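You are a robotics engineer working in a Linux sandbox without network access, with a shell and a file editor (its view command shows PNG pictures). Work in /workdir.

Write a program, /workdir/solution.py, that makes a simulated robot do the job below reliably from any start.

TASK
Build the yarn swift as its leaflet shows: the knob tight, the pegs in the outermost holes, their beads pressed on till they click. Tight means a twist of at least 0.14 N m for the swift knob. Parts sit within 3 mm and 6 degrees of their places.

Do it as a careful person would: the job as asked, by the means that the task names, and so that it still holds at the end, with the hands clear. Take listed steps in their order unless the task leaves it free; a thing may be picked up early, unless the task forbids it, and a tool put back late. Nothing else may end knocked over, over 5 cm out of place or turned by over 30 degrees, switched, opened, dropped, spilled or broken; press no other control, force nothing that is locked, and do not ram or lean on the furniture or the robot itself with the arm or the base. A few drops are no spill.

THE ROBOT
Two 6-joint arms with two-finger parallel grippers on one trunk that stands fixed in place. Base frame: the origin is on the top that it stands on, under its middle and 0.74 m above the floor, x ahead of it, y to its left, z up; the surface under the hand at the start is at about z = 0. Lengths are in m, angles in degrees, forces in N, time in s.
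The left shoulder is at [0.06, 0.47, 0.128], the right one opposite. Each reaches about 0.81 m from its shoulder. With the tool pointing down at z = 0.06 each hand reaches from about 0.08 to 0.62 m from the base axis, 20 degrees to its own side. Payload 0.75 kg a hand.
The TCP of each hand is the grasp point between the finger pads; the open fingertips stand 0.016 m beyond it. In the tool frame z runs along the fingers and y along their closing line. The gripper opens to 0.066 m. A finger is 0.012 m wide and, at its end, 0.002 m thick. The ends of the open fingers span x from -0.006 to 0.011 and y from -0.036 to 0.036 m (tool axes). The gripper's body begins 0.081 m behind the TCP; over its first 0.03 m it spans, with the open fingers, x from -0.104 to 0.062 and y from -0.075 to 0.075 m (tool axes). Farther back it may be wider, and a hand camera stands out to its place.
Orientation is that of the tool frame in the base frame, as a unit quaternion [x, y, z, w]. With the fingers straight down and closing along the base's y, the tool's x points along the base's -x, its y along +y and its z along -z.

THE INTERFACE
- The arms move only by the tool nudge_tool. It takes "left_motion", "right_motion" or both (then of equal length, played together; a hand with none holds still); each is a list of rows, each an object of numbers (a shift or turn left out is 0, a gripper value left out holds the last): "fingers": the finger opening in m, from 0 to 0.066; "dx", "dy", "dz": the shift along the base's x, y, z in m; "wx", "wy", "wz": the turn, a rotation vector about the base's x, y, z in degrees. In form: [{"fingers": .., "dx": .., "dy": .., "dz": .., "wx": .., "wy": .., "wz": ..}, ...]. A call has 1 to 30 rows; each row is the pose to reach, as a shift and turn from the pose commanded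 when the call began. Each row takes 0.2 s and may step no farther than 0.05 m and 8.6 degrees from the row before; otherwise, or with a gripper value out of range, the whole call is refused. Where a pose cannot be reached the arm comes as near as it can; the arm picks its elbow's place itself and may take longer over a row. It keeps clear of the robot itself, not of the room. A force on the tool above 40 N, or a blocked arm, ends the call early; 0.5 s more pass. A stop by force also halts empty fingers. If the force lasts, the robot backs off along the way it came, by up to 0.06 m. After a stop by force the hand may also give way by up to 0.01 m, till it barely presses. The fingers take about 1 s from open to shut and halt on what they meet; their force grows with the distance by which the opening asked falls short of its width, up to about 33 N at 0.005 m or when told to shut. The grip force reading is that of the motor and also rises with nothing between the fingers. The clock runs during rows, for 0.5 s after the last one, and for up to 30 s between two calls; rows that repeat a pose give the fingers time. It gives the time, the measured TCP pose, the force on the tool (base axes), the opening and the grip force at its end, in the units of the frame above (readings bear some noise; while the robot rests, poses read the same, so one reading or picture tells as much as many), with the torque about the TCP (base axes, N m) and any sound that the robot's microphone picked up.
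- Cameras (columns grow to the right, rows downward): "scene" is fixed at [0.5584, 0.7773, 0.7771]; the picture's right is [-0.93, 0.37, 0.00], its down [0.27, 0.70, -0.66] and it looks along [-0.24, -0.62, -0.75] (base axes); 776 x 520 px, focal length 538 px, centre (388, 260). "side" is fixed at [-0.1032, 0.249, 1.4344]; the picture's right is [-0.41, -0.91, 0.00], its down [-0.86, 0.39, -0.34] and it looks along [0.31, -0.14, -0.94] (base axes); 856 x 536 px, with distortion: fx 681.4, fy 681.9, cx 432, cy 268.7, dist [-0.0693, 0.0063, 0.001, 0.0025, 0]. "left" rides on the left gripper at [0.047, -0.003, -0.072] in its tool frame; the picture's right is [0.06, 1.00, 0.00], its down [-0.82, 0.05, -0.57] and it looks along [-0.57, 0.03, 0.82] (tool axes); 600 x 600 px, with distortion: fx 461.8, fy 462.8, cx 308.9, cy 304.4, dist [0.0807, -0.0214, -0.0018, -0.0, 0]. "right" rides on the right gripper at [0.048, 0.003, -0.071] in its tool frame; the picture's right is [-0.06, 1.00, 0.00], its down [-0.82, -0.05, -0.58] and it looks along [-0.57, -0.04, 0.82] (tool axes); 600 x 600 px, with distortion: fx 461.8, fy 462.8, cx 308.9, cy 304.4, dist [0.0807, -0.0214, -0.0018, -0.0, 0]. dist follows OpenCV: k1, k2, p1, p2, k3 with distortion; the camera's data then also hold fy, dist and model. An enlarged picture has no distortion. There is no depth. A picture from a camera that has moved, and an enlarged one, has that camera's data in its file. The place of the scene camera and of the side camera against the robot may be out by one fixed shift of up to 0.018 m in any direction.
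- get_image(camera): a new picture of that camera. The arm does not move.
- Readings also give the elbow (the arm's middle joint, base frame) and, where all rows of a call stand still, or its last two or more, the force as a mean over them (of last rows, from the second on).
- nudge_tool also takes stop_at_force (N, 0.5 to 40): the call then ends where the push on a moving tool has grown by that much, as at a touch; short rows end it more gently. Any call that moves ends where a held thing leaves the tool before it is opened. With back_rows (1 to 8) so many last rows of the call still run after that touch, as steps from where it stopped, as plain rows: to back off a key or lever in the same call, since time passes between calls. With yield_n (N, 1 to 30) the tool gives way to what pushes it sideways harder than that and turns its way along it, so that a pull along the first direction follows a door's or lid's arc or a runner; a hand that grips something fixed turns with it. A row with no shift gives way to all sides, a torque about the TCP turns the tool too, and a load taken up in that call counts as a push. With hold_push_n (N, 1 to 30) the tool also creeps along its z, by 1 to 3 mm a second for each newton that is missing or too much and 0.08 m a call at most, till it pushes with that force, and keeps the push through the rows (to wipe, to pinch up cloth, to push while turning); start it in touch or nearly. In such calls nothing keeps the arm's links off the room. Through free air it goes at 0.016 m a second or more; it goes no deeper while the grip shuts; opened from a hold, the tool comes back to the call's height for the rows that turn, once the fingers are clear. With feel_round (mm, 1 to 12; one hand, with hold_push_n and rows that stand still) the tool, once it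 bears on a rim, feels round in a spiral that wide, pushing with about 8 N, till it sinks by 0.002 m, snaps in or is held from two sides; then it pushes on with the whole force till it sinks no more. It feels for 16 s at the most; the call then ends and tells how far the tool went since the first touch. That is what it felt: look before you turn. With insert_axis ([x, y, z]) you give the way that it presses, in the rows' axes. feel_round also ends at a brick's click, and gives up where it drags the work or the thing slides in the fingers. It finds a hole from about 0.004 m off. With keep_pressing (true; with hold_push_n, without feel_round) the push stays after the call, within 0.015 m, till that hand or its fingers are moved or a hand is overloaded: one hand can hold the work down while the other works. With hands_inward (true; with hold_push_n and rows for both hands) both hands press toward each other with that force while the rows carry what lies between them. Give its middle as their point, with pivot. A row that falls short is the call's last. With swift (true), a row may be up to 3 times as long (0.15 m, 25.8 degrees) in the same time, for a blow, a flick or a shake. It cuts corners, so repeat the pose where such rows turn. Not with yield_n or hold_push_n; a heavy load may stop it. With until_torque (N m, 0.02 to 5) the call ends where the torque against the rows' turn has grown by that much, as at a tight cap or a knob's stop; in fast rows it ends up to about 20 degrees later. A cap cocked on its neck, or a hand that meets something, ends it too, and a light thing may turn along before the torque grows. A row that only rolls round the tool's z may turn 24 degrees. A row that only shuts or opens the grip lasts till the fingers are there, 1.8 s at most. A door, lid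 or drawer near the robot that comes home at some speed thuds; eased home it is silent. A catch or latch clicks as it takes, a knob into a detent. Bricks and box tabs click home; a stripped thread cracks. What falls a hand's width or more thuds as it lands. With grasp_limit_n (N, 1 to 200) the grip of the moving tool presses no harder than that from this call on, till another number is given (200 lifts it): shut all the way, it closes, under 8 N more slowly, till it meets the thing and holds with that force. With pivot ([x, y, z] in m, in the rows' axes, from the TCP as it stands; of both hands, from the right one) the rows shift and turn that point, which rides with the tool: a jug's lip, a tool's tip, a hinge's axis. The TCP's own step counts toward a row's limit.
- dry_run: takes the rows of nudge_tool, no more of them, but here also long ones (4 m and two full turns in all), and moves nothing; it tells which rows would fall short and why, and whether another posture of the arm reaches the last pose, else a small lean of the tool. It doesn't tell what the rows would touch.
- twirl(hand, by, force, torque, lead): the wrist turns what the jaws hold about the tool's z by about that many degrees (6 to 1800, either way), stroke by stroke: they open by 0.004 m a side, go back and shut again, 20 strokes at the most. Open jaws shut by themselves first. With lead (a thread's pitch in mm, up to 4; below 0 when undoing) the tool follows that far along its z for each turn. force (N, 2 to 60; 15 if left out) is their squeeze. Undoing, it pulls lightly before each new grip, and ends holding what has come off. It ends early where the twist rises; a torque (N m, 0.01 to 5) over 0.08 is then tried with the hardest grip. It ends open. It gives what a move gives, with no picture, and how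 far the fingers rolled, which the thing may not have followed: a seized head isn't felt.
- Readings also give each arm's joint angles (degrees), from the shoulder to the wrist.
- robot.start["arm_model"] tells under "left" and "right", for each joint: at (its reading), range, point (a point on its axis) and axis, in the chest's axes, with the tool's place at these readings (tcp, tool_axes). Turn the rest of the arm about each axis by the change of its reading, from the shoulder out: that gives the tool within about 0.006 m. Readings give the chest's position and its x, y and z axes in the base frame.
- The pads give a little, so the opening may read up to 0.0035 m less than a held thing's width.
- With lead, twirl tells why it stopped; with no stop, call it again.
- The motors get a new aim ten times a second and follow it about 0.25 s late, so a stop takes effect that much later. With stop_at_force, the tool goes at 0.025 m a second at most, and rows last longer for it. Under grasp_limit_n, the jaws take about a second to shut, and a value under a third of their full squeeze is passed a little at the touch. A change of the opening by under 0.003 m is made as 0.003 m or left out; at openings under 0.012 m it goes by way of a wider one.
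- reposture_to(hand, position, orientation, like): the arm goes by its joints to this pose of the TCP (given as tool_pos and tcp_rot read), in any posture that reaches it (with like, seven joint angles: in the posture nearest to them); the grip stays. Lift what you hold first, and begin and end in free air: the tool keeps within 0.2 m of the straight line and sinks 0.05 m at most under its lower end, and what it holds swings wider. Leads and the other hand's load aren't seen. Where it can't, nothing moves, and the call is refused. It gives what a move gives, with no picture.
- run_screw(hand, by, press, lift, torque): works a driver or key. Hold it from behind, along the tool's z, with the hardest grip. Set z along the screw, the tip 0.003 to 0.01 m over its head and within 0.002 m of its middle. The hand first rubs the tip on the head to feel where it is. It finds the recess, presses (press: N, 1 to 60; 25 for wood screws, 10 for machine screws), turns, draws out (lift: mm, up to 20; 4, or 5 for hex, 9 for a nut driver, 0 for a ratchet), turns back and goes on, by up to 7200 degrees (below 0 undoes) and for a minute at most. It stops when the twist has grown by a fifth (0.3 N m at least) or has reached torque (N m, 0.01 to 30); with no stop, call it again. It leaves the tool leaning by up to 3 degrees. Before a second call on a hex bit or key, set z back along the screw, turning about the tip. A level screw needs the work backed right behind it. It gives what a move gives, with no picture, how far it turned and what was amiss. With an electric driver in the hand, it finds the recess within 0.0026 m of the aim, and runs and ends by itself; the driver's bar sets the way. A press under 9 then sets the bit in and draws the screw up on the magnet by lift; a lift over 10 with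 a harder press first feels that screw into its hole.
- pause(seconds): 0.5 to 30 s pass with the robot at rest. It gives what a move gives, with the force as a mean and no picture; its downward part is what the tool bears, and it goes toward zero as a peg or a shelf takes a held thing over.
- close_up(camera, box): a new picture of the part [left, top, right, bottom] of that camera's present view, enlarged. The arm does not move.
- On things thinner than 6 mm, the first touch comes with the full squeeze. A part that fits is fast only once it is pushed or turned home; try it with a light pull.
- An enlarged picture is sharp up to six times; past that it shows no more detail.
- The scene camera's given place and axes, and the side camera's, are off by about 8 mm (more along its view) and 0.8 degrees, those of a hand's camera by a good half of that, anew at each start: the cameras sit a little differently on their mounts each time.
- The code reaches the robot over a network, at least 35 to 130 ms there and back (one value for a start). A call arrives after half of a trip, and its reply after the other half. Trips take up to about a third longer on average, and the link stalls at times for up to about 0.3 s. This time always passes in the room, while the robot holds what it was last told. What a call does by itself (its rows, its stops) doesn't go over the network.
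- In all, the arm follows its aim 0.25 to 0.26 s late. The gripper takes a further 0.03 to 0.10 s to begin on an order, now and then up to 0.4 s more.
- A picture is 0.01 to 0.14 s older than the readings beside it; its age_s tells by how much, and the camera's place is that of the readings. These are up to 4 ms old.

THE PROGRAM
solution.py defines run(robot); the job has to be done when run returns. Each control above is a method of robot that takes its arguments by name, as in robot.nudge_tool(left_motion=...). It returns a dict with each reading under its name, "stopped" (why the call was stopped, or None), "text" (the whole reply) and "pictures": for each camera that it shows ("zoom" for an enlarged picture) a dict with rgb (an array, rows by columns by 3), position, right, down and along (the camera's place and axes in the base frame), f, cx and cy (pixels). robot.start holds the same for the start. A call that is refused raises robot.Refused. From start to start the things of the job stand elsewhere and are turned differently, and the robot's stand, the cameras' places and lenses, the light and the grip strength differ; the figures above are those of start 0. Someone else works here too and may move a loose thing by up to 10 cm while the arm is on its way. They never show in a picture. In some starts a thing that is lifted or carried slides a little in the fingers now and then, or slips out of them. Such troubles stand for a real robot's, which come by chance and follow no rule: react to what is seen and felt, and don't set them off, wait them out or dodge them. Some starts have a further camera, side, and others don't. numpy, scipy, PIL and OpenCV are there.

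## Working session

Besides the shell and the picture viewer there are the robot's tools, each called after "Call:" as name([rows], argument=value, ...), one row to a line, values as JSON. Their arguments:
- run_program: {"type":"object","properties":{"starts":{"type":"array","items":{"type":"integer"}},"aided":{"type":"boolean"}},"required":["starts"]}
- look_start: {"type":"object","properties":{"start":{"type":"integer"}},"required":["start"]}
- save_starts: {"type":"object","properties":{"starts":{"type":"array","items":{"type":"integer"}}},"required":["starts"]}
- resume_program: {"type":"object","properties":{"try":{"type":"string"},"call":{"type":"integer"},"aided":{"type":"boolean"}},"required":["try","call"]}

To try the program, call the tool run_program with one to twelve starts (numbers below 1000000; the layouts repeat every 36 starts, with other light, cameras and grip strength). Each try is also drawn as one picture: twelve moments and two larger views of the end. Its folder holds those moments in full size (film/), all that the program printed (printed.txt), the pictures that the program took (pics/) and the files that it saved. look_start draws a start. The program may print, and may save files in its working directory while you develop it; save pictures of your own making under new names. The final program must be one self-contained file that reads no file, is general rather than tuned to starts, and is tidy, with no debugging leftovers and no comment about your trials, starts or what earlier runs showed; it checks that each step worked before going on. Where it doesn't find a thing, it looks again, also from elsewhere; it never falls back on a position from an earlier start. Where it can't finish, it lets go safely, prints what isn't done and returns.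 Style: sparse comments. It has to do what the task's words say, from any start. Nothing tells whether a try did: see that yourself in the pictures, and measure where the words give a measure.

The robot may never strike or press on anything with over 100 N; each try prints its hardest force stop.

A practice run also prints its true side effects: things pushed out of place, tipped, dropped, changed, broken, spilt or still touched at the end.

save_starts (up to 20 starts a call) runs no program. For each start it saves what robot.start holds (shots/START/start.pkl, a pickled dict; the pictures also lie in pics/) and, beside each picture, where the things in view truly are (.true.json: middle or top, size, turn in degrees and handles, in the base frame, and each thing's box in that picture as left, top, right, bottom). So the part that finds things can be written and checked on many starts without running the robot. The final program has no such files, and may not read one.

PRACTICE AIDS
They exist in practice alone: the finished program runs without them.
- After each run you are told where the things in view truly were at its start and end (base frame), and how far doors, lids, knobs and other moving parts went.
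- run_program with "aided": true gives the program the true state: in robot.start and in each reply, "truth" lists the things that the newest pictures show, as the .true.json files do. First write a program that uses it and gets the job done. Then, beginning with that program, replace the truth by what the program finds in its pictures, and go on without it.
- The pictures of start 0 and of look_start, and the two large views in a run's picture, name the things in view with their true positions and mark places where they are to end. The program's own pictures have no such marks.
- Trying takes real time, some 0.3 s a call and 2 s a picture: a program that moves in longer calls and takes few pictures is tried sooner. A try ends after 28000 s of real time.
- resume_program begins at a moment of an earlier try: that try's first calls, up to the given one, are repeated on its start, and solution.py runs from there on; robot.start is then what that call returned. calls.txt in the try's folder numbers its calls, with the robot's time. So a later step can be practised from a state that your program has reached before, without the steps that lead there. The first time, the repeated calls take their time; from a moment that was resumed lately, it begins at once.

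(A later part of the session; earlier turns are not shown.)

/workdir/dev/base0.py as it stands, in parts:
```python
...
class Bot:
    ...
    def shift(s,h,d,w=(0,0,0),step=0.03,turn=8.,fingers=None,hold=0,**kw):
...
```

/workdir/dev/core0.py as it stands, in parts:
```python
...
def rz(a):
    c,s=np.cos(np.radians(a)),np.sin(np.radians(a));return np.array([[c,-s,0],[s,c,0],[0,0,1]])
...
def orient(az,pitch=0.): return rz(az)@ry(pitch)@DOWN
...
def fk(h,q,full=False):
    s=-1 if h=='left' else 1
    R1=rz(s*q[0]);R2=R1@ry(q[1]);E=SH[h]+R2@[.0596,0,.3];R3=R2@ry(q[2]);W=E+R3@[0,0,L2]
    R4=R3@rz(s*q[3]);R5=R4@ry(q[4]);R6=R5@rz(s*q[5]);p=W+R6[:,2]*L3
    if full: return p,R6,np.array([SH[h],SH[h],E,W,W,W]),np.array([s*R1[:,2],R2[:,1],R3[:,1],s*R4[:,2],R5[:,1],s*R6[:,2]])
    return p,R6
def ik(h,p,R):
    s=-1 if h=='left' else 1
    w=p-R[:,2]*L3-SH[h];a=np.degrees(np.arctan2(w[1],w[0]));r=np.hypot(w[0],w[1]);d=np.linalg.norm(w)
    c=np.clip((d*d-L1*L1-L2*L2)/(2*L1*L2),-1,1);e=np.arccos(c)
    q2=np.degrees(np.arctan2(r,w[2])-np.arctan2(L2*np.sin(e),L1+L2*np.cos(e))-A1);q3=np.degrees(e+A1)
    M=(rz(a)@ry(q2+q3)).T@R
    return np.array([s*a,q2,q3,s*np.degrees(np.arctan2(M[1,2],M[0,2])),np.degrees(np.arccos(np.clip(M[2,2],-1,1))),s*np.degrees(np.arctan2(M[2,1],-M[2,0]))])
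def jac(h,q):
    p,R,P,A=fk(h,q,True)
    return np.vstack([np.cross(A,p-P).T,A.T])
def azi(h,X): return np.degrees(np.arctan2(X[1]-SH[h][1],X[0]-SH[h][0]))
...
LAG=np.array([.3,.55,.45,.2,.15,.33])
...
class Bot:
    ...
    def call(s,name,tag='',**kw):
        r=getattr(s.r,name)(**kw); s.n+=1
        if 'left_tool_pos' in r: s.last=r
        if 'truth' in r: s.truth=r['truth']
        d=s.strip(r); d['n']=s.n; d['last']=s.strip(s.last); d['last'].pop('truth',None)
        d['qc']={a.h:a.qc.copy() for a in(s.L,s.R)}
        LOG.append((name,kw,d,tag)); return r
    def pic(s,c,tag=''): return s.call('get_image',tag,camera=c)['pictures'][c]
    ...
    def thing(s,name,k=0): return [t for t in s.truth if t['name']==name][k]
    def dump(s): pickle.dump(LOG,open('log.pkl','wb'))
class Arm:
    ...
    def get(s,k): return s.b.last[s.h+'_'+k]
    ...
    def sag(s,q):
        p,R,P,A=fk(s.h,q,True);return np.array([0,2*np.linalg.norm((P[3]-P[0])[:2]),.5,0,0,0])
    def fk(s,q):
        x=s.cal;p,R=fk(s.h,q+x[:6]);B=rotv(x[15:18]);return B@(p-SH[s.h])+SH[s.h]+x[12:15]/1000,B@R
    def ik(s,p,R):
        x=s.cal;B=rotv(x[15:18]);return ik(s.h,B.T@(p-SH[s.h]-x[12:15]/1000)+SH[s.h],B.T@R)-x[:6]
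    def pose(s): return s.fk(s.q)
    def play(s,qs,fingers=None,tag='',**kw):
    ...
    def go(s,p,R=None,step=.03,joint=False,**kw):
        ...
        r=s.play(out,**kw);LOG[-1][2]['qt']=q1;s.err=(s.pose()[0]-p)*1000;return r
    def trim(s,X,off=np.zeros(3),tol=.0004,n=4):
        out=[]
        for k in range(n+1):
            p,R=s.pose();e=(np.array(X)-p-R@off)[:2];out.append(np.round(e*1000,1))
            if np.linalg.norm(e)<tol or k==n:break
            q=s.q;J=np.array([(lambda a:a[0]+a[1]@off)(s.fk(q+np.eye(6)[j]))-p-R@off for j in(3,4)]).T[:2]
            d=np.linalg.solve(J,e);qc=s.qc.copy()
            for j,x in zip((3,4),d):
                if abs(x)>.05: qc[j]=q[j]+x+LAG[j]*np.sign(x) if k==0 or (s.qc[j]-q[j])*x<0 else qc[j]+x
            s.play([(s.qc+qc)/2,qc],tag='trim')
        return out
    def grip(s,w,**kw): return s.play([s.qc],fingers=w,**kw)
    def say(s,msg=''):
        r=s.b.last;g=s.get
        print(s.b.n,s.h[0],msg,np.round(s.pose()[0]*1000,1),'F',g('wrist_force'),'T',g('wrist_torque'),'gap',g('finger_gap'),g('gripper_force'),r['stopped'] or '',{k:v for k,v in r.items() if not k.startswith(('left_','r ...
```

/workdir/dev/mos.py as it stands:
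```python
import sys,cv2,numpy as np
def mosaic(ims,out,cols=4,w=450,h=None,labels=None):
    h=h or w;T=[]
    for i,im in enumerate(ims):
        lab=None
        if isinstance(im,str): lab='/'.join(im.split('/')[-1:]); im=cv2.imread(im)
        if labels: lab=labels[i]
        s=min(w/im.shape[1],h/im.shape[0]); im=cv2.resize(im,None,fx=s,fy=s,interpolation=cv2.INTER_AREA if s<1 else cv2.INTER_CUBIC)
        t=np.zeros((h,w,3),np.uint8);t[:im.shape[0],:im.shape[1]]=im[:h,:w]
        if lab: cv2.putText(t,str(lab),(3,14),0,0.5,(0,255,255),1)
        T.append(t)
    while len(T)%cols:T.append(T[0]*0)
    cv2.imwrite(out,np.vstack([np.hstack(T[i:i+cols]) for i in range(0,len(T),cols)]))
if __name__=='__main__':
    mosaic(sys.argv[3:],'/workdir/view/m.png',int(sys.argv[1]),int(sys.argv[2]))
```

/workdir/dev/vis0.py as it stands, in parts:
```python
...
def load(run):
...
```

Call:
run_program(starts=[1], aided=true)

```text
start 1: the program ran to its end; ended at 34 s after 37 calls; force stops 1, the hardest at 40 N; side effects: none; picture: runs/007_start1/film.png
truly, at the start (base frame, m): swift foot middle [0.252, 0.006, 0.059], turned 89.0 degrees; turned column middle [0.406, -0.078, 0.025], turned -20.0 degrees; bearing ring middle [0.288, -0.284, 0.005], turned 8.0 degrees; brass collar middle [0.253, -0.229, 0.005], turned 179.0 degrees; teal swift arm middle [0.296, 0.134, 0.008], turned 180.0 degrees; orange swift arm middle [0.153, 0.296, 0.008], turned -20.0 degrees; swift peg middle [0.412, -0.211, 0.054], turned -90.0 degrees; swift peg middle [0.412, -0.261, 0.054], turned -90.0 degrees; swift peg middle [0.412, -0.311, 0.054], turned -90.0 degrees; swift peg middle [0.412, -0.361, 0.054], turned -90.0 degrees; swift knob middle [0.257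, -0.133, 0.01], turned -53.0 degrees; peg bead middle [0.267, -0.345, 0.012], turned -6.0 degrees; peg bead middle [0.58, -0.272, 0.012], turned -42.0 degrees; peg bead middle [0.148, -0.345, 0.012], turned 131.0 degrees; peg bead middle [0.314, -0.221, 0.012], turned -97.0 degrees; black two-by-two sloped brick middle [0.348, 0.491, 0.012], turned 89.0 degrees
truly, at the end (base frame, m): swift foot middle [0.189, 0.005, 0.059], turned 95.0 degrees; turned column middle [0.406, -0.078, 0.025], turned -20.0 degrees; bearing ring middle [0.288, -0.284, 0.005], turned 8.0 degrees; brass collar middle [0.253, -0.229, 0.005], turned 179.0 degrees; teal swift arm middle [0.296, 0.134, 0.008], turned 180.0 degrees; orange swift arm middle [0.153, 0.296, 0.008], turned -20.0 degrees; swift peg middle [0.412, -0.211, 0.054], turned -90.0 degrees; swift peg middle [0.412, -0.261, 0.054], turned -90.0 degrees; swift peg middle [0.412, -0.311, 0.054], turned -90.0 degrees; swift peg middle [0.412, -0.361, 0.054], turned -90.0 degrees; swift knob middle [0.257, -0.133, 0.01], turned -53.0 degrees; peg bead middle [0.267, -0.345, 0.012], turned -6.0 degrees; peg bead middle [0.58, -0.272, 0.012], turned -42.0 degrees; peg bead middle [0.148, -0.345, 0.012], turned 131.0 degrees; peg bead middle [0.314, -0.221, 0.012], turned -97.0 degrees; peg holder middle [0.412, -0.286, 0.01], turned -90.0 degrees
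0, -180.0]}
[-2.7177 -0.1341 -0.8197]
13 l  [249.3   5.9 169.2] F [-6.0, 13.2, -4.7] T [-0.05, -0.09, 0.11] gap 0.0401 0.1  {"left joints allow a turn about the tool's z of": [170.0, -180.0]}
[-1.3294 -0.9895  0.1777] [array([1.3, 1. ]), array([-0.1, -2.4]), array([-0.4, -0.9]), array([-0.2,  1.1]), array([ 0.4, -1.7])]
[ 0.9205 -0.9044 -0.7457] [array([-0.9,  0.9]), array([ 1.3, -1. ]), array([ 1.3, -1.5]), array([ 0.6, -0.6]), array([-0.2,  0.4])]
24 l  [252.2   5.6  85. ] F [2.4, -5.3, 2.5] T [0.07, 0.1, -0.08] gap 0.0401 0.0  {"left joints allow a turn about the tool's z of": [170.0, -180.0]}
25 l grip [252.3   6.3  84.7] F [0.5, -0.3, 1.9] T [-0.05, 0.08, -0.03] gap 0.0078 32.5  {"left joints allow a turn about the tool's z of": [170.0, -180.0]}
27 l lift [249.1  10.2  87.3] F [-6.4, 10.8, -15.6] T [-0.11, 0.01, 0.12] gap 0.0078 33.0  {"left joints allow a turn about the tool's z of": [160.0, -180.0]}
{'name': 'swift foot', 'centre': [0.248, 0.01, 0.061], 'size': [0.13, 0.13, 0.118], 'yaw': 89.0, 'tilt': 1, 'foot_top_z': [0.001, 0.122]}
29 l lift [251.7  12.4  91.7] F [-3.3, 7.3, -16.6] T [-0.28, 0.09, -0.06] gap 0.0078 32.9  {"left joints allow a turn about the tool's z of": [170.0, -180.0]}
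{'name': 'swift foot', 'centre': [0.251, 0.013, 0.066], 'size': [0.13, 0.13, 0.118], 'yaw': 89.0, 'tilt': 1, 'foot_top_z': [0.005, 0.127]}
31 l lift [250.9  10.5 106. ] F [0.0, 2.5, -16.4] T [-0.05, 0.04, -0.06] gap 0.0078 32.8  {"left joints allow a turn about the tool's z of": [170.0, -180.0]}
{'name': 'swift foot', 'centre': [0.25, 0.011, 0.08], 'size': [0.13, 0.13, 0.118], 'yaw': 89.0, 'tilt': 1, 'foot_top_z': [0.019, 0.141]}
33 l  [189.6   4.3  84.9] F [-4.0, 4.2, -3.0] T [-0.19, 0.01, 0.2] gap 0.0078 32.8 stopped in row 3 (left hand): the force on the tool passed its limit at 40 N (the readings are from after the stop); the commanded pose is now the measured one {"left joints allow a turn about the tool's z of": [170.0, -170.0], 'stops so far': '1, the hardest at 40 N', 'stopped in row 3 (left hand)': 'the force on the tool passed its limit at 40 N (the readings are from after the stop); the commanded pose is now the measured one'}
34 l  [189.2   4.8  85. ] F [6.0, -7.9, 1.4] T [0.22, 0.22, -0.11] gap 0.0078 33.4  {"left joints allow a turn about the tool's z of": [170.0, -170.0], 'stops so far': '1, the hardest at 40 N'}
{'name': 'swift foot', 'centre': [0.189, 0.005, 0.059], 'size': [0.13, 0.13, 0.118], 'yaw': 95.0, 'tilt': 0, 'foot_top_z': [0.0, 0.118]}
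```

```bash
cd /workdir; cat > dev/lg.py <<'EOF'
import sys,pickle;sys.path.insert(0,'/workdir/dev')
from core0 import *
np.set_printoptions(precision=2,suppress=True,linewidth=200)
LOG=pickle.load(open(sys.argv[1]+'/log.pkl','rb'));h=sys.argv[2];a,b=int(sys.argv[3]),int(sys.argv[4]);prev=None
for name,kw,d,tag in LOG[1:]:
    l=d['last'];q=ik(h,np.array(l[h+'_tool_pos']),Rot.from_quat(l[h+'_tcp_rot']).as_matrix());qc=d['qc'][h]
    if prev is not None and a<=d['n']<=b and h+'_motion' in kw: print(d['n'],tag,'dqc',qc-prev[1],'dq',q-prev[0],'qc-q',qc-q)
    prev=q,qc
EOF
python3 dev/lg.py runs/007_start1 left 12 34; ls runs/007_start1/pics; python3 dev/mos.py 4 400 $(ls runs/007_start1/pics/*_right.png | tail -n 5) $(ls runs/007_start1/pics/*_left.png| tail -n 2)
```

```text
13  dqc [ 65.28  48.59 -33.71   5.6  -15.71  -6.24] dq [ 65.3   48.51 -33.03   5.34 -15.88  -5.44] qc-q [ 0.03 -0.45 -1.1   0.14  0.02 -0.79]
14  dqc [-0.61  0.21  5.32 -0.   -4.65  0.16] dq [-0.07  0.45  3.84 -0.05 -4.12 -0.14] qc-q [-0.5  -0.69  0.38  0.19 -0.51 -0.5 ]
15 trim dqc [ 0.    0.    0.   -0.85  0.77  0.  ] dq [-0.16  0.25  0.12 -0.36  0.65 -0.14] qc-q [-0.35 -0.93  0.26 -0.31 -0.38 -0.36]
16 trim dqc [ 0.    0.    0.    0.8  -0.64  0.  ] dq [-0.02 -0.01  0.26  0.13 -0.72 -0.13] qc-q [-0.32 -0.92 -0.    0.36 -0.3  -0.22]
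17 trim dqc [ 0.    0.    0.    0.22 -0.2   0.  ] dq [-0.09  0.07 -0.11  0.53 -0.39 -0.22] qc-q [-0.23 -0.99  0.11  0.05 -0.12 -0.01]
18 trim dqc [ 0.    0.    0.   -0.34  0.58  0.  ] dq [-0.09 -0.01  0.41  0.04  0.37 -0.09] qc-q [-0.15 -0.99 -0.3  -0.32  0.09  0.08]
20  dqc [  0.66   1.29   8.42  -0.23 -10.5    0.47] dq [ 0.27  1.24  7.47 -0.63 -9.79  0.47] qc-q [ 0.25 -0.94  0.65  0.07 -0.62  0.08]
21 trim dqc [0.   0.   0.   0.27 1.12 0.  ] dq [-0.01  0.01  0.23  0.41  0.46  0.02] qc-q [ 0.26 -0.95  0.42 -0.06  0.03  0.07]
22 trim dqc [ 0.    0.    0.   -0.24 -0.6   0.  ] dq [ 0.02  0.07  0.41 -0.09 -0.42 -0.01] qc-q [ 0.24 -1.02  0.01 -0.21 -0.15  0.08]
23 trim dqc [ 0.    0.    0.   -0.18 -0.54  0.  ] dq [ 0.06 -0.06  0.17 -0.23 -0.51  0.14] qc-q [ 0.18 -0.96 -0.16 -0.16 -0.18 -0.07]
24 trim dqc [ 0.    0.    0.   -0.1  -0.24  0.  ] dq [-0.02  0.02 -0.02 -0.07 -0.35 -0.18] qc-q [ 0.2  -0.97 -0.14 -0.19 -0.07  0.11]
25  dqc [0. 0. 0. 0. 0. 0.] dq [-0.03 -0.    0.06 -0.04  0.09  0.14] qc-q [ 0.23 -0.97 -0.2  -0.14 -0.17 -0.03]
27  dqc [-0.4  -1.52 -2.14  0.64  2.22 -0.66] dq [-0.02  0.04 -0.56  0.48  2.11 -0.57] qc-q [-0.14 -2.53 -1.78  0.02 -0.05 -0.12]
29  dqc [-0.22 -0.36 -1.33 -0.4   1.69  0.66] dq [-0.28 -0.01 -0.84 -0.25  1.38  0.21] qc-q [-0.08 -2.88 -2.27 -0.13  0.25  0.33]
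31  dqc [ 0.59 -0.42 -2.18  0.33  2.6   0.01] dq [ 0.1  -0.01 -2.74  0.14  3.03  0.1 ] qc-q [ 0.4  -3.29 -1.71  0.06 -0.18  0.24]
33  dqc [ 8.17 -3.89  7.32 -0.36 -2.84  8.15] dq [ 7.14 -0.8   5.48 -0.27 -2.71  7.67] qc-q [ 1.43 -6.38  0.13 -0.03 -0.31  0.73]
34  dqc [ 0.02  1.54  4.67  0.41 -6.21 -0.01] dq [ 0.   -2.63  4.3   0.05 -5.12  0.17] qc-q [ 1.45 -2.21  0.5   0.33 -1.41  0.54]
000_left.json
000_left.png
000_right.json
000_right.png
000_scene.json
000_scene.png
000_side.json
000_side.png
003_right.json
003_right.png
005_right.json
005_right.png
008_right.json
008_right.png
010_right.json
010_right.png
012_right.json
012_right.png
022_left.json
022_left.png
030_left.json
030_left.png
032_scene.json
032_scene.png
034_scene.json
034_scene.png
036_scene.json
036_scene.png
041_scene.json
041_scene.png
```

View /workdir/view/m.png

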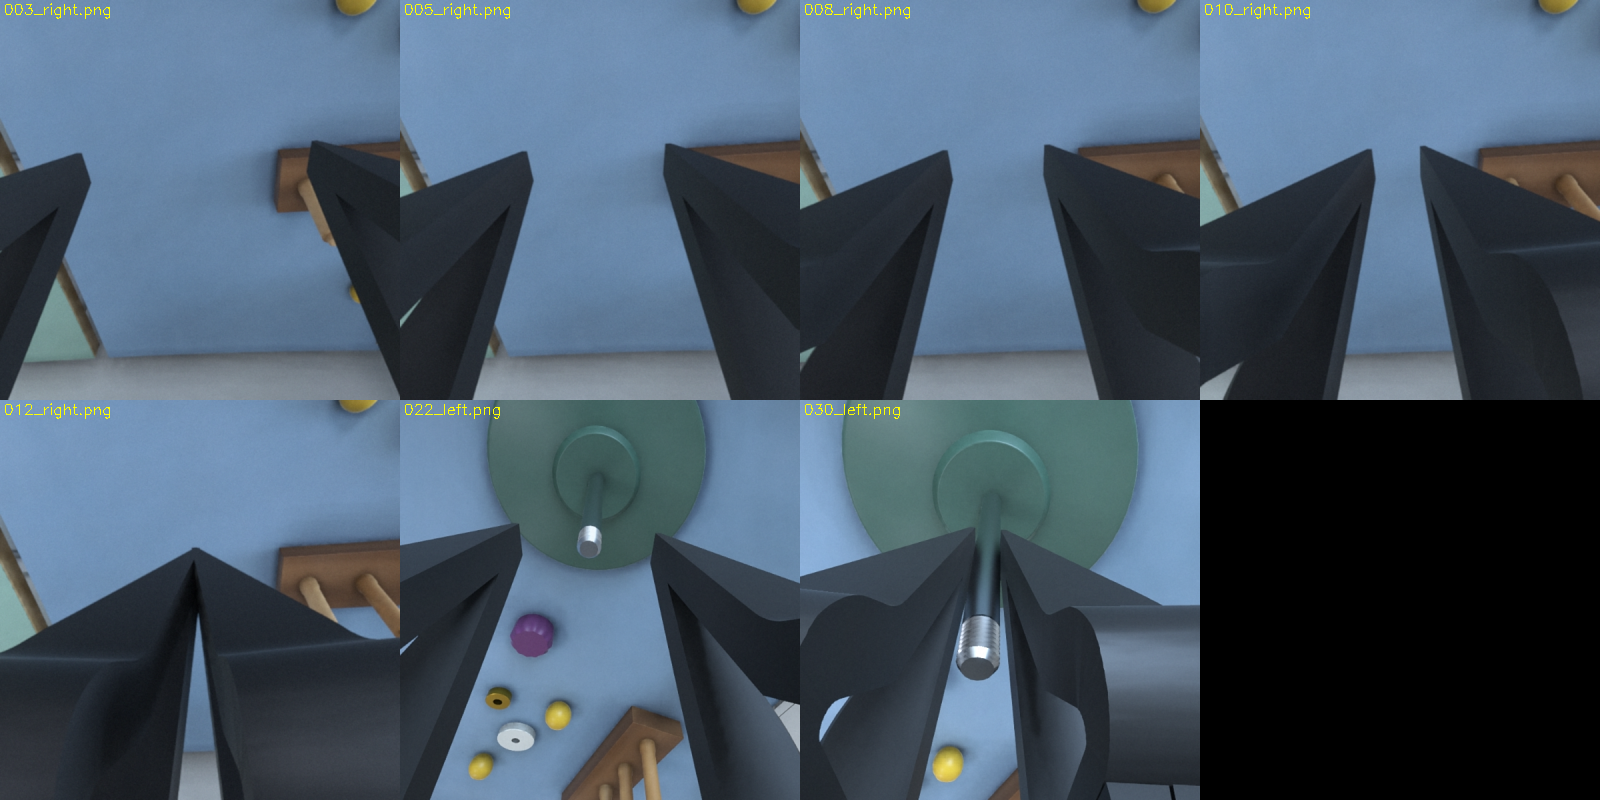

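```bash
cd /workdir; cat > dev/e5.py <<'EOF'
def run(robot):
    b=Bot(robot);L,R=b.L,b.R
    np.set_printoptions(precision=2)
    try:
      for A,P in((L,[.25,.01,.17]),):
        P=np.array(P);Ro=orient(azi(A.h,P))
        b.call('reposture_to',hand=A.h,position=list(P),orientation=list(Rot.from_matrix(Ro).as_quat()));A.qc=q0=ik(A.h,P,Ro)
        def show(t): print(t,'%.1f'%b.last['clock'],A.qc-A.q,(fk(A.h,A.q)[0]-fk(A.h,A.qc)[0])*1000,A.get('joint angles'))
        for sg in(1,-1):
            qa=q0+sg*np.array([3,-3,-3,3,3,3.]);A.play([(qa+q0)/2,qa,qa]);A.play([qa+(q0-qa)*i/4 for i in(1,2,3,4)]);show('arrive')
            for t in(.5,.5,1,1,2,4,8): b.call('pause',seconds=t);show('pause')
        for sg in(1,-1):
            qa=q0+sg*np.array([3,-3,-3,3,3,3.]);A.play([(qa+q0)/2,qa,qa]);A.play([qa+(q0-qa)*i/4 for i in(1,2,3,4)]);show('arrive')
            for t in range(4): A.play([q0]*3);show('rows')
            for t in range(4): A.play([q0+[0,0,0,0,0,3],q0+[0,0,0,0,0,-3],q0]);show('roll')
    finally: b.dump()
EOF
cat dev/core0.py dev/e5.py > solution.py
```

```text
(no output)
```

Call:
run_program(starts=[1])

```text
start 1: the program ran to its end; ended at 74 s after 39 calls; force stops 0; side effects: none; picture: runs/008_start1/film.png
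truly, at the start (base frame, m): swift foot middle [0.252, 0.006, 0.059], turned 89.0 degrees; turned column middle [0.406, -0.078, 0.025], turned -20.0 degrees; bearing ring middle [0.288, -0.284, 0.005], turned 8.0 degrees; brass collar middle [0.253, -0.229, 0.005], turned 179.0 degrees; teal swift arm middle [0.296, 0.134, 0.008], turned 180.0 degrees; orange swift arm middle [0.153, 0.296, 0.008], turned -20.0 degrees; swift peg middle [0.412, -0.211, 0.054], turned -90.0 degrees; swift peg middle [0.412, -0.261, 0.054], turned -90.0 degrees; swift peg middle [0.412, -0.311, 0.054], turned -90.0 degrees; swift peg middle [0.412, -0.361, 0.054], turned -90.0 degrees; swift knob middle [0.257, -0.133, 0.01], turned -53.0 degrees; peg bead middle [0.267, -0.345, 0.012], turned -6.0 degrees; peg bead middle [0.58, -0.272, 0.012], turned -42.0 degrees; peg bead middle [0.148, -0.345, 0.012], turned 131.0 degrees; peg bead middle [0.314, -0.221, 0.012], turned -97.0 degrees; black two-by-two sloped brick middle [0.348, 0.491, 0.012], turned 89.0 degrees
truly, at the end (base frame, m): swift foot middle [0.252, 0.006, 0.059], turned 89.0 degrees; turned column middle [0.406, -0.078, 0.025], turned -20.0 degrees; bearing ring middle [0.288, -0.284, 0.005], turned 8.0 degrees; brass collar middle [0.253, -0.229, 0.005], turned 179.0 degrees; teal swift arm middle [0.296, 0.134, 0.008], turned 180.0 degrees; orange swift arm middle [0.153, 0.296, 0.008], turned -20.0 degrees; swift peg middle [0.412, -0.211, 0.054], turned -90.0 degrees; swift peg middle [0.412, -0.261, 0.054], turned -90.0 degrees; swift peg middle [0.412, -0.311, 0.054], turned -90.0 degrees; swift peg middle [0.412, -0.361, 0.054], turned -90.0 degrees; swift knob middle [0.257, -0.133, 0.01], turned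 -53.0 degrees; peg bead middle [0.267, -0.345, 0.012], turned -6.0 degrees; peg bead middle [0.58, -0.272, 0.012], turned -42.0 degrees; peg bead middle [0.148, -0.345, 0.012], turned 131.0 degrees; peg bead middle [0.314, -0.221, 0.012], turned -97.0 degrees; yarn swift leaflet middle [0.599, -0.017, 0.133], turned -86.0 degrees
1.6, 0.0]
pause 31.9 [ 0.08 -1.93 -0.8   0.35  0.16 -0.07] [  1.3   1.8 -20.9] [67.5, 31.1, 0.0, 60.0, -0.3, 91.6, 0.0]
pause 33.5 [ 0.06 -1.96 -0.65  0.34  0.04 -0.08] [  1.2   1.6 -20.4] [67.5, 31.0, 0.0, 60.0, -0.3, 91.6, 0.0]
pause 36.0 [ 0.08 -1.92 -0.55  0.25 -0.04 -0.06] [  1.1   1.5 -19.5] [67.5, 31.0, 0.0, 59.9, -0.3, 91.6, 0.0]
pause 40.6 [ 0.03 -1.77 -0.59  0.28  0.1  -0.11] [  0.9   1.1 -18.4] [67.5, 30.9, 0.0, 59.8, -0.3, 91.6, 0.1]
pause 49.2 [-0.03 -1.67 -0.45  0.25  0.02 -0.17] [  0.4   0.7 -16.8] [67.6, 30.8, 0.0, 59.7, -0.3, 91.6, 0.1]
arrive 51.9 [-0.19  0.04 -1.   -0.26  0.58 -0.09] [-2.9  0.3 -4.9] [67.8, 29.1, 0.0, 60.2, 0.3, 91.2, 0.0]
rows 53.1 [-0.21 -0.04 -1.06 -0.22  0.56 -0.1 ] [-3.   0.5 -5.9] [67.7, 29.2, 0.0, 60.2, 0.2, 91.2, 0.0]
rows 54.3 [-0.21 -0.17 -0.89 -0.19  0.36 -0.1 ] [-2.9  0.6 -6.1] [67.7, 29.3, 0.0, 60.2, 0.2, 91.2, 0.0]
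rows 55.5 [-0.19 -0.15 -0.96 -0.19  0.41 -0.08] [-2.8  0.7 -6.3] [67.7, 29.3, 0.0, 60.2, 0.2, 91.3, 0.0]
rows 56.6 [-0.18 -0.14 -1.08 -0.19  0.51 -0.07] [-2.7  0.8 -6.8] [67.7, 29.3, 0.0, 60.3, 0.2, 91.3, 0.0]
roll 57.8 [-0.15 -0.19 -1.02 -0.1   0.45  0.27] [-2.2  1.  -7. ] [67.7, 29.3, 0.0, 60.3, 0.1, 91.3, -0.3]
roll 59.0 [-0.11 -0.27 -0.95  0.    0.39  0.32] [-1.5  1.2 -7.3] [67.7, 29.4, 0.0, 60.3, 0.0, 91.3, -0.3]
roll 60.2 [-0.14 -0.35 -1.01 -0.    0.12  0.19] [-2.2  2.1 -8.3] [67.7, 29.5, 0.0, 60.3, 0.0, 91.6, -0.2]
roll 61.5 [-0.13 -0.59 -0.79 -0.12 -0.05  0.55] [-2.4  1.7 -9.2] [67.7, 29.7, 0.0, 60.0, 0.1, 91.8, -0.6]
arrive 64.0 [ 0.32 -1.64 -1.57  0.07  0.41  0.24] [  1.6   4.1 -22.3] [67.2, 30.7, 0.0, 60.9, -0.1, 91.2, -0.3]
rows 65.2 [ 0.28 -1.56 -1.6   0.13  0.46  0.2 ] [  1.5   4.  -21.8] [67.3, 30.7, 0.0, 60.9, -0.1, 91.3, -0.3]
rows 66.3 [ 0.26 -1.6  -1.43  0.13  0.32  0.18] [  1.4   3.8 -21.2] [67.3, 30.6, 0.0, 60.8, -0.1, 91.3, -0.3]
rows 67.5 [ 0.27 -1.48 -1.54  0.1   0.48  0.19] [  1.4   3.7 -20.8] [67.3, 30.6, 0.0, 60.8, -0.1, 91.3, -0.3]
rows 68.7 [ 0.26 -1.47 -1.52  0.1   0.45  0.18] [  1.3   3.7 -20.6] [67.3, 30.6, 0.0, 60.7, -0.1, 91.3, -0.2]
roll 70.0 [ 0.26 -1.49 -1.12  0.11  0.07  0.53] [  1.4   3.6 -18.7] [67.3, 30.5, 0.0, 60.5, -0.1, 91.6, -0.6]
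roll 71.2 [ 0.28 -1.5  -0.61 -0.02 -0.22  0.29] [  1.4   2.7 -16.1] [67.3, 30.5, 0.0, 60.0, 0.0, 91.8, -0.3]
roll 72.4 [ 0.23 -1.39 -0.69 -0.05 -0.08  0.66] [  1.    2.4 -15.6] [67.3, 30.5, 0.0, 60.0, 0.1, 91.8, -0.7]
roll 73.6 [ 0.23 -1.43 -0.51 -0.15 -0.16  0.4 ] [  0.8   1.9 -15. ] [67.3, 30.5, 0.0, 59.8, 0.1, 91.8, -0.4]
```

```bash
cd /workdir; python3 - <<'EOF'
s=open('dev/core0.py').read()
s=s.replace("""    def trim(s,X,off=np.zeros(3),tol=.0004,n=4):
        out=[]
""","""    def relax(s):
        q=s.q;qc=q-s.sag(q);s.play([qc],tag='relax')
    def trim(s,X,off=np.zeros(3),tol=.0005,n=5):
        out=[];s.relax()
""")
s=s.replace("out.append(np.round(e*1000,1))","out.append(tuple(np.round(e*1000,1).tolist()))")
s=s.replace("if abs(x)>.05: qc[j]=q[j]+x+LAG[j]*np.sign(x) if k==0 or (s.qc[j]-q[j])*x<0 else qc[j]+x","if abs(x)>.1: qc[j]=q[j]+x*.9+LAG[j]*np.sign(x)")
s=s.replace("if not k.startswith(('left_','right_','chest'))","if not k.startswith(('left','right','chest','stop'))")
s+='''    def sink(s,dz,**kw):
        q=s.q;k=jac(s.h,q)[2,1];d=np.degrees(-dz/k);qc=s.qc.copy();qc[1]=q[1]+d+LAG[1]*np.sign(d)-s.sag(q)[1]
        n=max(2,int(abs(dz)/.004));q0=s.qc.copy();return s.play([q0+(qc-q0)*(i+1)/n for i in range(n)],**kw)
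'''
open('dev/core0.py','w').write(s)
EOF
cat > dev/e6lib.py <<'EOF'
def find(b,name,k=0):
    t=b.thing(name,k);return np.array(t['centre'][:2]+[t['foot_top_z'][0]]),t
def pick(A,X,zg,w,az=None,pitch=0,tag='',shift=np.zeros(3),up=.16):
    b=A.b;G=X+shift;Ro=orient(azi(A.h,G) if az is None else az,pitch)
    p=A.pose()[0]
    if p[2]<up-.01:A.go([p[0],p[1],up])
    A.go([G[0],G[1],max(up,X[2]+zg+.06)],Ro,fingers=min(.066,w+.02),joint=True)
    A.go(G+[0,0,zg+.04],Ro);b.pic(A.h,tag+' pre')
    A.go(G+[0,0,zg],Ro,step=.012);e=A.err.copy();t=A.trim(G,tol=.001);A.say('%s down %s %s'%(tag,e.round(1),t))
    A.grip(0);A.say('grip');p,R=A.pose();off=R.T@(X-p)
    if not shift.any(): off-=R.T@(R[:,1]*(R[:,1]@(X-p)))
    b.pic(A.h,tag+' grip');A.go([G[0],G[1],max(up,X[2]+zg+.06)]);b.pic(A.h,tag+' held');A.say('held')
    return off,R
def mate(A,X,off,Rg,az,depth,tag='',up=.0,hover=.005):
    b=A.b;Ro=rz(az-np.degrees(np.arctan2(Rg[1,1],Rg[0,1]))+90)@Rg;p=A.pose()[0];T=X-Ro@off
    A.go([p[0],p[1],max(p[2],T[2]+.03,up)]);A.go([T[0],T[1],max(T[2]+.03,up)],Ro,joint=True);b.pic(A.h,tag+' over')
    A.go(T+[0,0,hover],Ro,step=.01);e=A.err.copy();t=A.trim(X,off);A.say('%s hover %s %s'%(tag,e.round(1),t));b.pic(A.h,tag+' hover')
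    p,R=A.pose();A.sink((p+R@off-X)[2]+min(depth+.004,.008));p,R=A.pose();A.say('sunk %s'%((p+R@off-X)*1000).round(1))
    return Ro,T
def seat(A,T,Ro,off,X,depth,w,tag='',extra=.003,up=.16):
    b=A.b
    A.go(T-[0,0,depth+extra],Ro,step=.012);p,R=A.pose();A.say('seat %s'%((p+R@off-X+[0,0,depth])*1000).round(1));b.pic(A.h,tag+' seat')
    A.grip(w+.012);p=A.pose()[0];A.go([p[0],p[1],up]);b.pic(A.h,tag+' after')
F=np.array([.252,.006,0])
EOF
cat > dev/e6.py <<'EOF'
def run(robot):
    b=Bot(robot);L,R=b.L,b.R;top=F+[0,0,.118]
    try:
        T={t['name']:np.array(t['centre'][:2]+[0]) for t in b.truth}
        L.go([.3,.3,.2],orient(-20))
        for name,zg,w,z in(('turned column',.05,.04,.022),('bearing ring',.0175,.04,.072)):
            off,Rg=pick(R,T[name],zg,w,tag=name)
            Ro,Tg=mate(R,top,off,Rg,azi('right',F),.118-z,name);seat(R,Tg,Ro,off,top,.118-z,w,name);print(b.thing(name))
        R.go([.3,-.3,.2],orient(20),joint=True)
        off,Rg=pick(L,T['teal swift arm'],.018,.028,az=0,tag='teal',shift=np.array([.03,0,0]))
        Ro,Tg=mate(L,top,off,Rg,-45,.037,'teal');seat(L,Tg,Ro,off,top,.037,.028,'teal');t=b.thing('teal swift arm');print(t)
        off,Rg=pick(L,T['orange swift arm'],.018,.028,az=-20,tag='orange',shift=rz(-20)@[.03,0,0])
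        Ro,Tg=mate(L,top,off,Rg,(t['yaw']+180)%180-270,.037,'orange');seat(L,Tg,Ro,off,top,.037,.028,'orange');print(b.thing('orange swift arm'),b.thing('teal swift arm'))
        L.go([.3,.3,.2],orient(-20),joint=True)
        name='brass collar';off,Rg=pick(R,T[name],.0175,.024,tag=name)
        Ro,Tg=mate(R,top,off,Rg,azi('right',F),.021,name);seat(R,Tg,Ro,off,top,.021,.024,name);print(b.thing(name))
    finally: b.dump()
EOF
cat dev/core0.py dev/e6lib.py dev/e6.py > solution.py
```

```text
(no output)
```

Call:
run_program(starts=[1], aided=true)

```text
start 1: the program ran to its end; ended at 141 s after 135 calls; force stops 0; side effects: none; picture: runs/009_start1/film.png
truly, at the start (base frame, m): swift foot middle [0.252, 0.006, 0.059], turned 89.0 degrees; turned column middle [0.406, -0.078, 0.025], turned -20.0 degrees; bearing ring middle [0.288, -0.284, 0.005], turned 8.0 degrees; brass collar middle [0.253, -0.229, 0.005], turned 179.0 degrees; teal swift arm middle [0.296, 0.134, 0.008], turned 180.0 degrees; orange swift arm middle [0.153, 0.296, 0.008], turned -20.0 degrees; swift peg middle [0.412, -0.211, 0.054], turned -90.0 degrees; swift peg middle [0.412, -0.261, 0.054], turned -90.0 degrees; swift peg middle [0.412, -0.311, 0.054], turned -90.0 degrees; swift peg middle [0.412, -0.361, 0.054], turned -90.0 degrees; swift knob middle [0.257, -0.133, 0.01], turned -53.0 degrees; peg bead middle [0.267, -0.345, 0.012], turned -6.0 degrees; peg bead middle [0.58, -0.272, 0.012], turned -42.0 degrees; peg bead middle [0.148, -0.345, 0.012], turned 131.0 degrees; peg bead middle [0.314, -0.221, 0.012], turned -97.0 degrees; black two-by-two sloped brick middle [0.348, 0.491, 0.012], turned 89.0 degrees
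truly, at the end (base frame, m): swift foot middle [0.252, 0.006, 0.059], turned 89.0 degrees; turned column middle [0.252, 0.007, 0.047], turned -4.0 degrees; bearing ring middle [0.252, 0.007, 0.077], turned 42.0 degrees; brass collar middle [0.252, 0.006, 0.086], turned -159.0 degrees; teal swift arm middle [0.308, -0.111, 0.025], turned 143.0 degrees; orange swift arm middle [0.232, -0.116, 0.038], turned -121.0 degrees; swift peg middle [0.404, -0.218, 0.054], turned -93.0 degrees; swift peg middle [0.411, -0.262, 0.054], turned -90.0 degrees; swift peg middle [0.411, -0.312, 0.054], turned -89.0 degrees; swift peg middle [0.412, -0.362, 0.054], turned -90.0 degrees; swift knob middle [0.257, -0.133, 0.01], turned -53.0 degrees; peg bead middle [0.267, -0.345, 0.012], turned -6.0 degrees; peg bead middle [0.58, -0.272, 0.012], turned -42.0 degrees; peg bead middle [0.148, -0.345, 0.012], turned 131.0 degrees; peg bead middle [0.314, -0.221, 0.012], turned -97.0 degrees; white two-by-two brick middle [0.416, 0.455, 0.012], turned 87.0 degrees
6.4] T [-0.09, 0.0, -0.07] gap 0.0275 32.5  
70 l teal hover [-0.8 -0.1 -5.7] [(0.7, -0.7), (0.6, -0.1), (0.3, -0.2)] [271.4 -15.7 134.4] F [-5.1, 10.5, -4.3] T [-0.13, 0.0, 0.08] gap 0.0275 33.1  
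72 l sunk [ 0.3 -0.1 -4.9] [272.1 -16.2 129.5] F [-5.9, 13.3, 1.7] T [0.25, 0.14, 0.01] gap 0.0279 33.1  
73 l seat [ 3.5 -3.4  7.6] [275.2 -18.4 106.5] F [6.0, -12.1, 10.6] T [0.2, -0.09, -0.1] gap 0.0275 32.6  
{'name': 'teal swift arm', 'centre': [0.319, -0.067, 0.079], 'size': [0.33, 0.028, 0.016], 'yaw': 134.0, 'tilt': 26, 'foot_top_z': [0.0, 0.159]}
82 l orange down [ 0.4  0.5 -0.4] [(-0.2, -0.6)] [181.3 286.3  17.1] F [0.5, -1.2, -1.4] T [0.09, 0.08, 0.03] gap 0.0476 0.1  
83 l grip [181.3 286.3  17.1] F [1.6, -1.4, 1.0] T [-0.05, -0.09, 0.02] gap 0.0275 33.2  
86 l held [182.  288.6 158.1] F [0.1, 1.2, -5.2] T [-0.07, -0.08, -0.1] gap 0.0275 32.7  
96 l orange hover [-1.3 -1.4  0.5] [(1.1, 1.8), (0.4, 1.2), (0.4, 1.3), (0.3, 1.3), (0.3, 1.2), (0.3, 1.2)] [230.2 -16.4 141.5] F [2.7, -9.2, 3.0] T [0.1, 0.05, -0.03] gap 0.0275 33.1  
98 l sunk [-2.2 -1.7 -3.7] [228.3 -17.1 130.6] F [-2.3, 1.1, 6.4] T [0.21, 0.01, -0.13] gap 0.0279 33.1  
99 l seat [-8.7 -6.4 11.4] [221.9 -20.7 110.3] F [0.7, -11.9, 11.9] T [0.25, -0.07, -0.22] gap 0.0275 32.9  
{'name': 'orange swift arm', 'centre': [0.235, -0.013, 0.11], 'size': [0.33, 0.028, 0.016], 'yaw': -149.0, 'tilt': 40, 'foot_top_z': [0.0, 0.219]} {'name': 'teal swift arm', 'centre': [0.317, -0.087, 0.072], 'size': [0.33, 0.028, 0.016], 'yaw': 132.0, 'tilt': 95, 'foot_top_z': [0.02, 0.124]}
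114 r brass collar down [-1.9 -1.  -0.8] [(1.8, 0.9), (1.7, 0.9), (1.5, 0.9), (1.3, 0.6), (1.3, 0.6), (1.1, 0.6)] [ 251.9 -229.6   16.9] F [-1.4, 0.0, 1.2] T [-0.12, 0.22, -0.08] gap 0.0439 0.1  
115 r grip [ 253.3 -229.4   17.1] F [-1.5, 0.5, 0.4] T [-0.12, 0.01, -0.08] gap 0.0224 33.4  
118 r held [ 252.7 -229.2  157. ] F [0.3, 0.7, -5.2] T [0.09, -0.03, -0.12] gap 0.0224 33.1  
128 r brass collar hover [-1.3  0.3 -3.2] [(1.8, 0.1), (-1.0, 0.1), (-0.8, 0.2), (-0.8, 0.1), (-0.7, 0.2), (-0.7, 0.1)] [252.2   6.1 137.6] F [-4.5, -9.2, -2.9] T [0.07, -0.1, 0.07] gap 0.0224 32.8  
130 r sunk [-0.2  1.8 -0.8] [251.5   7.9 134.3] F [-3.6, -10.3, 7.6] T [-0.11, 0.14, 0.09] gap 0.0224 32.8  
131 r seat [ 0.2  0.2 -1. ] [251.9   6.2 113.1] F [1.4, 3.3, 8.1] T [-0.08, 0.1, -0.08] gap 0.0224 33.4  
{'name': 'brass collar', 'centre': [0.252, 0.006, 0.086], 'size': [0.024, 0.024, 0.009], 'yaw': -159.0, 'tilt': 0, 'foot_top_z': [0.081, 0.09]}
```

```bash
cd /workdir; head -n 24 runs/009_start1/printed.txt | cut -c1-260; cat > dev/tags.py <<'EOF'
import sys,pickle,glob,subprocess
run=sys.argv[1];LOG=pickle.load(open(run+'/log.pkl','rb'))
fs=sorted((f for f in glob.glob(run+'/pics/*.png') if not f.split('/')[-1].startswith('000_')),key=lambda f:int(f.split('/')[-1].split('_')[0]))
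L=[l for l in LOG[1:] if l[2]['pictures']];fs=fs[len(fs)-len(L):]
sel=[f for l,f in zip(L,fs) if any(k in l[3] for k in sys.argv[4:])]
print([l[3] for l in L if any(k in l[3] for k in sys.argv[4:])])
subprocess.run(['python3','/workdir/dev/mos.py',sys.argv[2],sys.argv[3]]+sel)
EOF
python3 dev/tags.py runs/009_start1 4 380 'teal' 'column held' 'column hover' 'ring held' 'ring hover' 'collar hover'
```

```text
6 r turned column down [-0.5 -0.8 -1.7] [(0.5, 0.5)] [405.5 -78.5  47.5] F [4.6, 5.9, 1.9] T [-0.11, 0.05, 0.01] gap 0.0598 0.1  
7 r grip [405.4 -78.6  46.6] F [5.3, 6.2, 0.8] T [-0.04, 0.06, 0.0] gap 0.0354 32.8  
10 r held [405.  -79.2 158.8] F [-6.9, -8.0, -3.7] T [0.09, 0.01, 0.06] gap 0.0354 33.3  
19 r turned column hover [-1.7  0.7 -3.9] [(1.5, -0.3), (0.5, 2.2), (-0.2, 1.0), (-0.6, 0.1), (-0.3, -0.3)] [251.8   6.1 167.1] F [1.6, 4.8, 2.4] T [-0.12, -0.04, 0.01] gap 0.0354 32.9  
21 r sunk [  0.1  -0.3 -10.2] [252.    6.4 154.4] F [-0.9, -5.2, 2.1] T [0.01, 0.0, 0.06] gap 0.0354 33.0  
22 r seat [-0.7 -1.1 -1.9] [251.    4.6  66.7] F [1.3, 4.1, 9.8] T [-0.25, 0.05, -0.11] gap 0.0347 31.5  
{'name': 'turned column', 'centre': [0.252, 0.007, 0.047], 'size': [0.04, 0.038, 0.05], 'yaw': -4.0, 'tilt': 0, 'foot_top_z': [0.022, 0.072]}
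31 r bearing ring down [ 0.1  0.2 -0.8] [(-0.2, -0.2)] [ 288.2 -283.8   16.7] F [-0.2, -1.7, 3.2] T [0.13, 0.11, 0.09] gap 0.0598 0.1  
32 r grip [ 287.9 -283.3   16.7] F [-0.3, 0.6, 2.5] T [-0.03, 0.18, 0.01] gap 0.0388 32.8  
35 r held [ 288.8 -282.4  160.1] F [0.4, 0.9, -5.0] T [0.09, -0.02, 0.02] gap 0.0388 33.0  
45 r bearing ring hover [-1.9 -0.1 -3.6] [(1.6, 0.5), (0.0, -0.8), (0.0, -0.8), (-0.1, -0.9), (-0.1, -0.9), (0.0, 0.4)] [251.9   6.1 136.7] F [-2.8, -6.2, -1.4] T [-0.04, 0.08, -0.01] gap 0.0388 32.9  
47 r sunk [ 0.7  0.8 -0.7] [252.6   7.3 134.1] F [-3.3, -10.3, 5.2] T [0.05, 0.01, -0.01] gap 0.0388 33.1  
48 r seat [ 0.1  0.5 -2.2] [252.1   6.9  86.5] F [1.1, 5.1, 5.8] T [-0.06, 0.0, 0.13] gap 0.0388 32.6  
{'name': 'bearing ring', 'centre': [0.251, 0.006, 0.077], 'size': [0.04, 0.04, 0.009], 'yaw': 33.0, 'tilt': 0, 'foot_top_z': [0.072, 0.081]}
59 l teal down [ 1.   1.5 -0.8] [(0.1, -2.6), (0.7, 0.6)] [325.3 133.4  16.9] F [0.1, -1.1, 1.0] T [0.14, 0.08, 0.06] gap 0.0479 0.1  
60 l grip [325.3 133.1  17. ] F [1.4, -1.7, 0.2] T [0.07, 0.24, -0.03] gap 0.0275 33.1  
63 l held [326.6 137.7 158.8] F [1.1, 0.0, -6.4] T [-0.09, 0.0, -0.07] gap 0.0275 32.5  
70 l teal hover [-0.8 -0.1 -5.7] [(0.7, -0.7), (0.6, -0.1), (0.3, -0.2)] [271.4 -15.7 134.4] F [-5.1, 10.5, -4.3] T [-0.13, 0.0, 0.08] gap 0.0275 33.1  
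72 l sunk [ 0.3 -0.1 -4.9] [272.1 -16.2 129.5] F [-5.9, 13.3, 1.7] T [0.25, 0.14, 0.01] gap 0.0279 33.1  
73 l seat [ 3.5 -3.4  7.6] [275.2 -18.4 106.5] F [6.0, -12.1, 10.6] T [0.2, -0.09, -0.1] gap 0.0275 32.6  
{'name': 'teal swift arm', 'centre': [0.319, -0.067, 0.079], 'size': [0.33, 0.028, 0.016], 'yaw': 134.0, 'tilt': 26, 'foot_top_z': [0.0, 0.159]}
82 l orange down [ 0.4  0.5 -0.4] [(-0.2, -0.6)] [181.3 286.3  17.1] F [0.5, -1.2, -1.4] T [0.09, 0.08, 0.03] gap 0.0476 0.1  
83 l grip [181.3 286.3  17.1] F [1.6, -1.4, 1.0] T [-0.05, -0.09, 0.02] gap 0.0275 33.2  
86 l held [182.  288.6 158.1] F [0.1, 1.2, -5.2] T [-0.07, -0.08, -0.1] gap 0.0275 32.7  
['turned column held', 'turned column hover', 'bearing ring held', 'bearing ring hover', 'teal pre', 'teal grip', 'teal held', 'teal over', 'teal hover', 'teal seat', 'teal after', 'brass collar hover']
```

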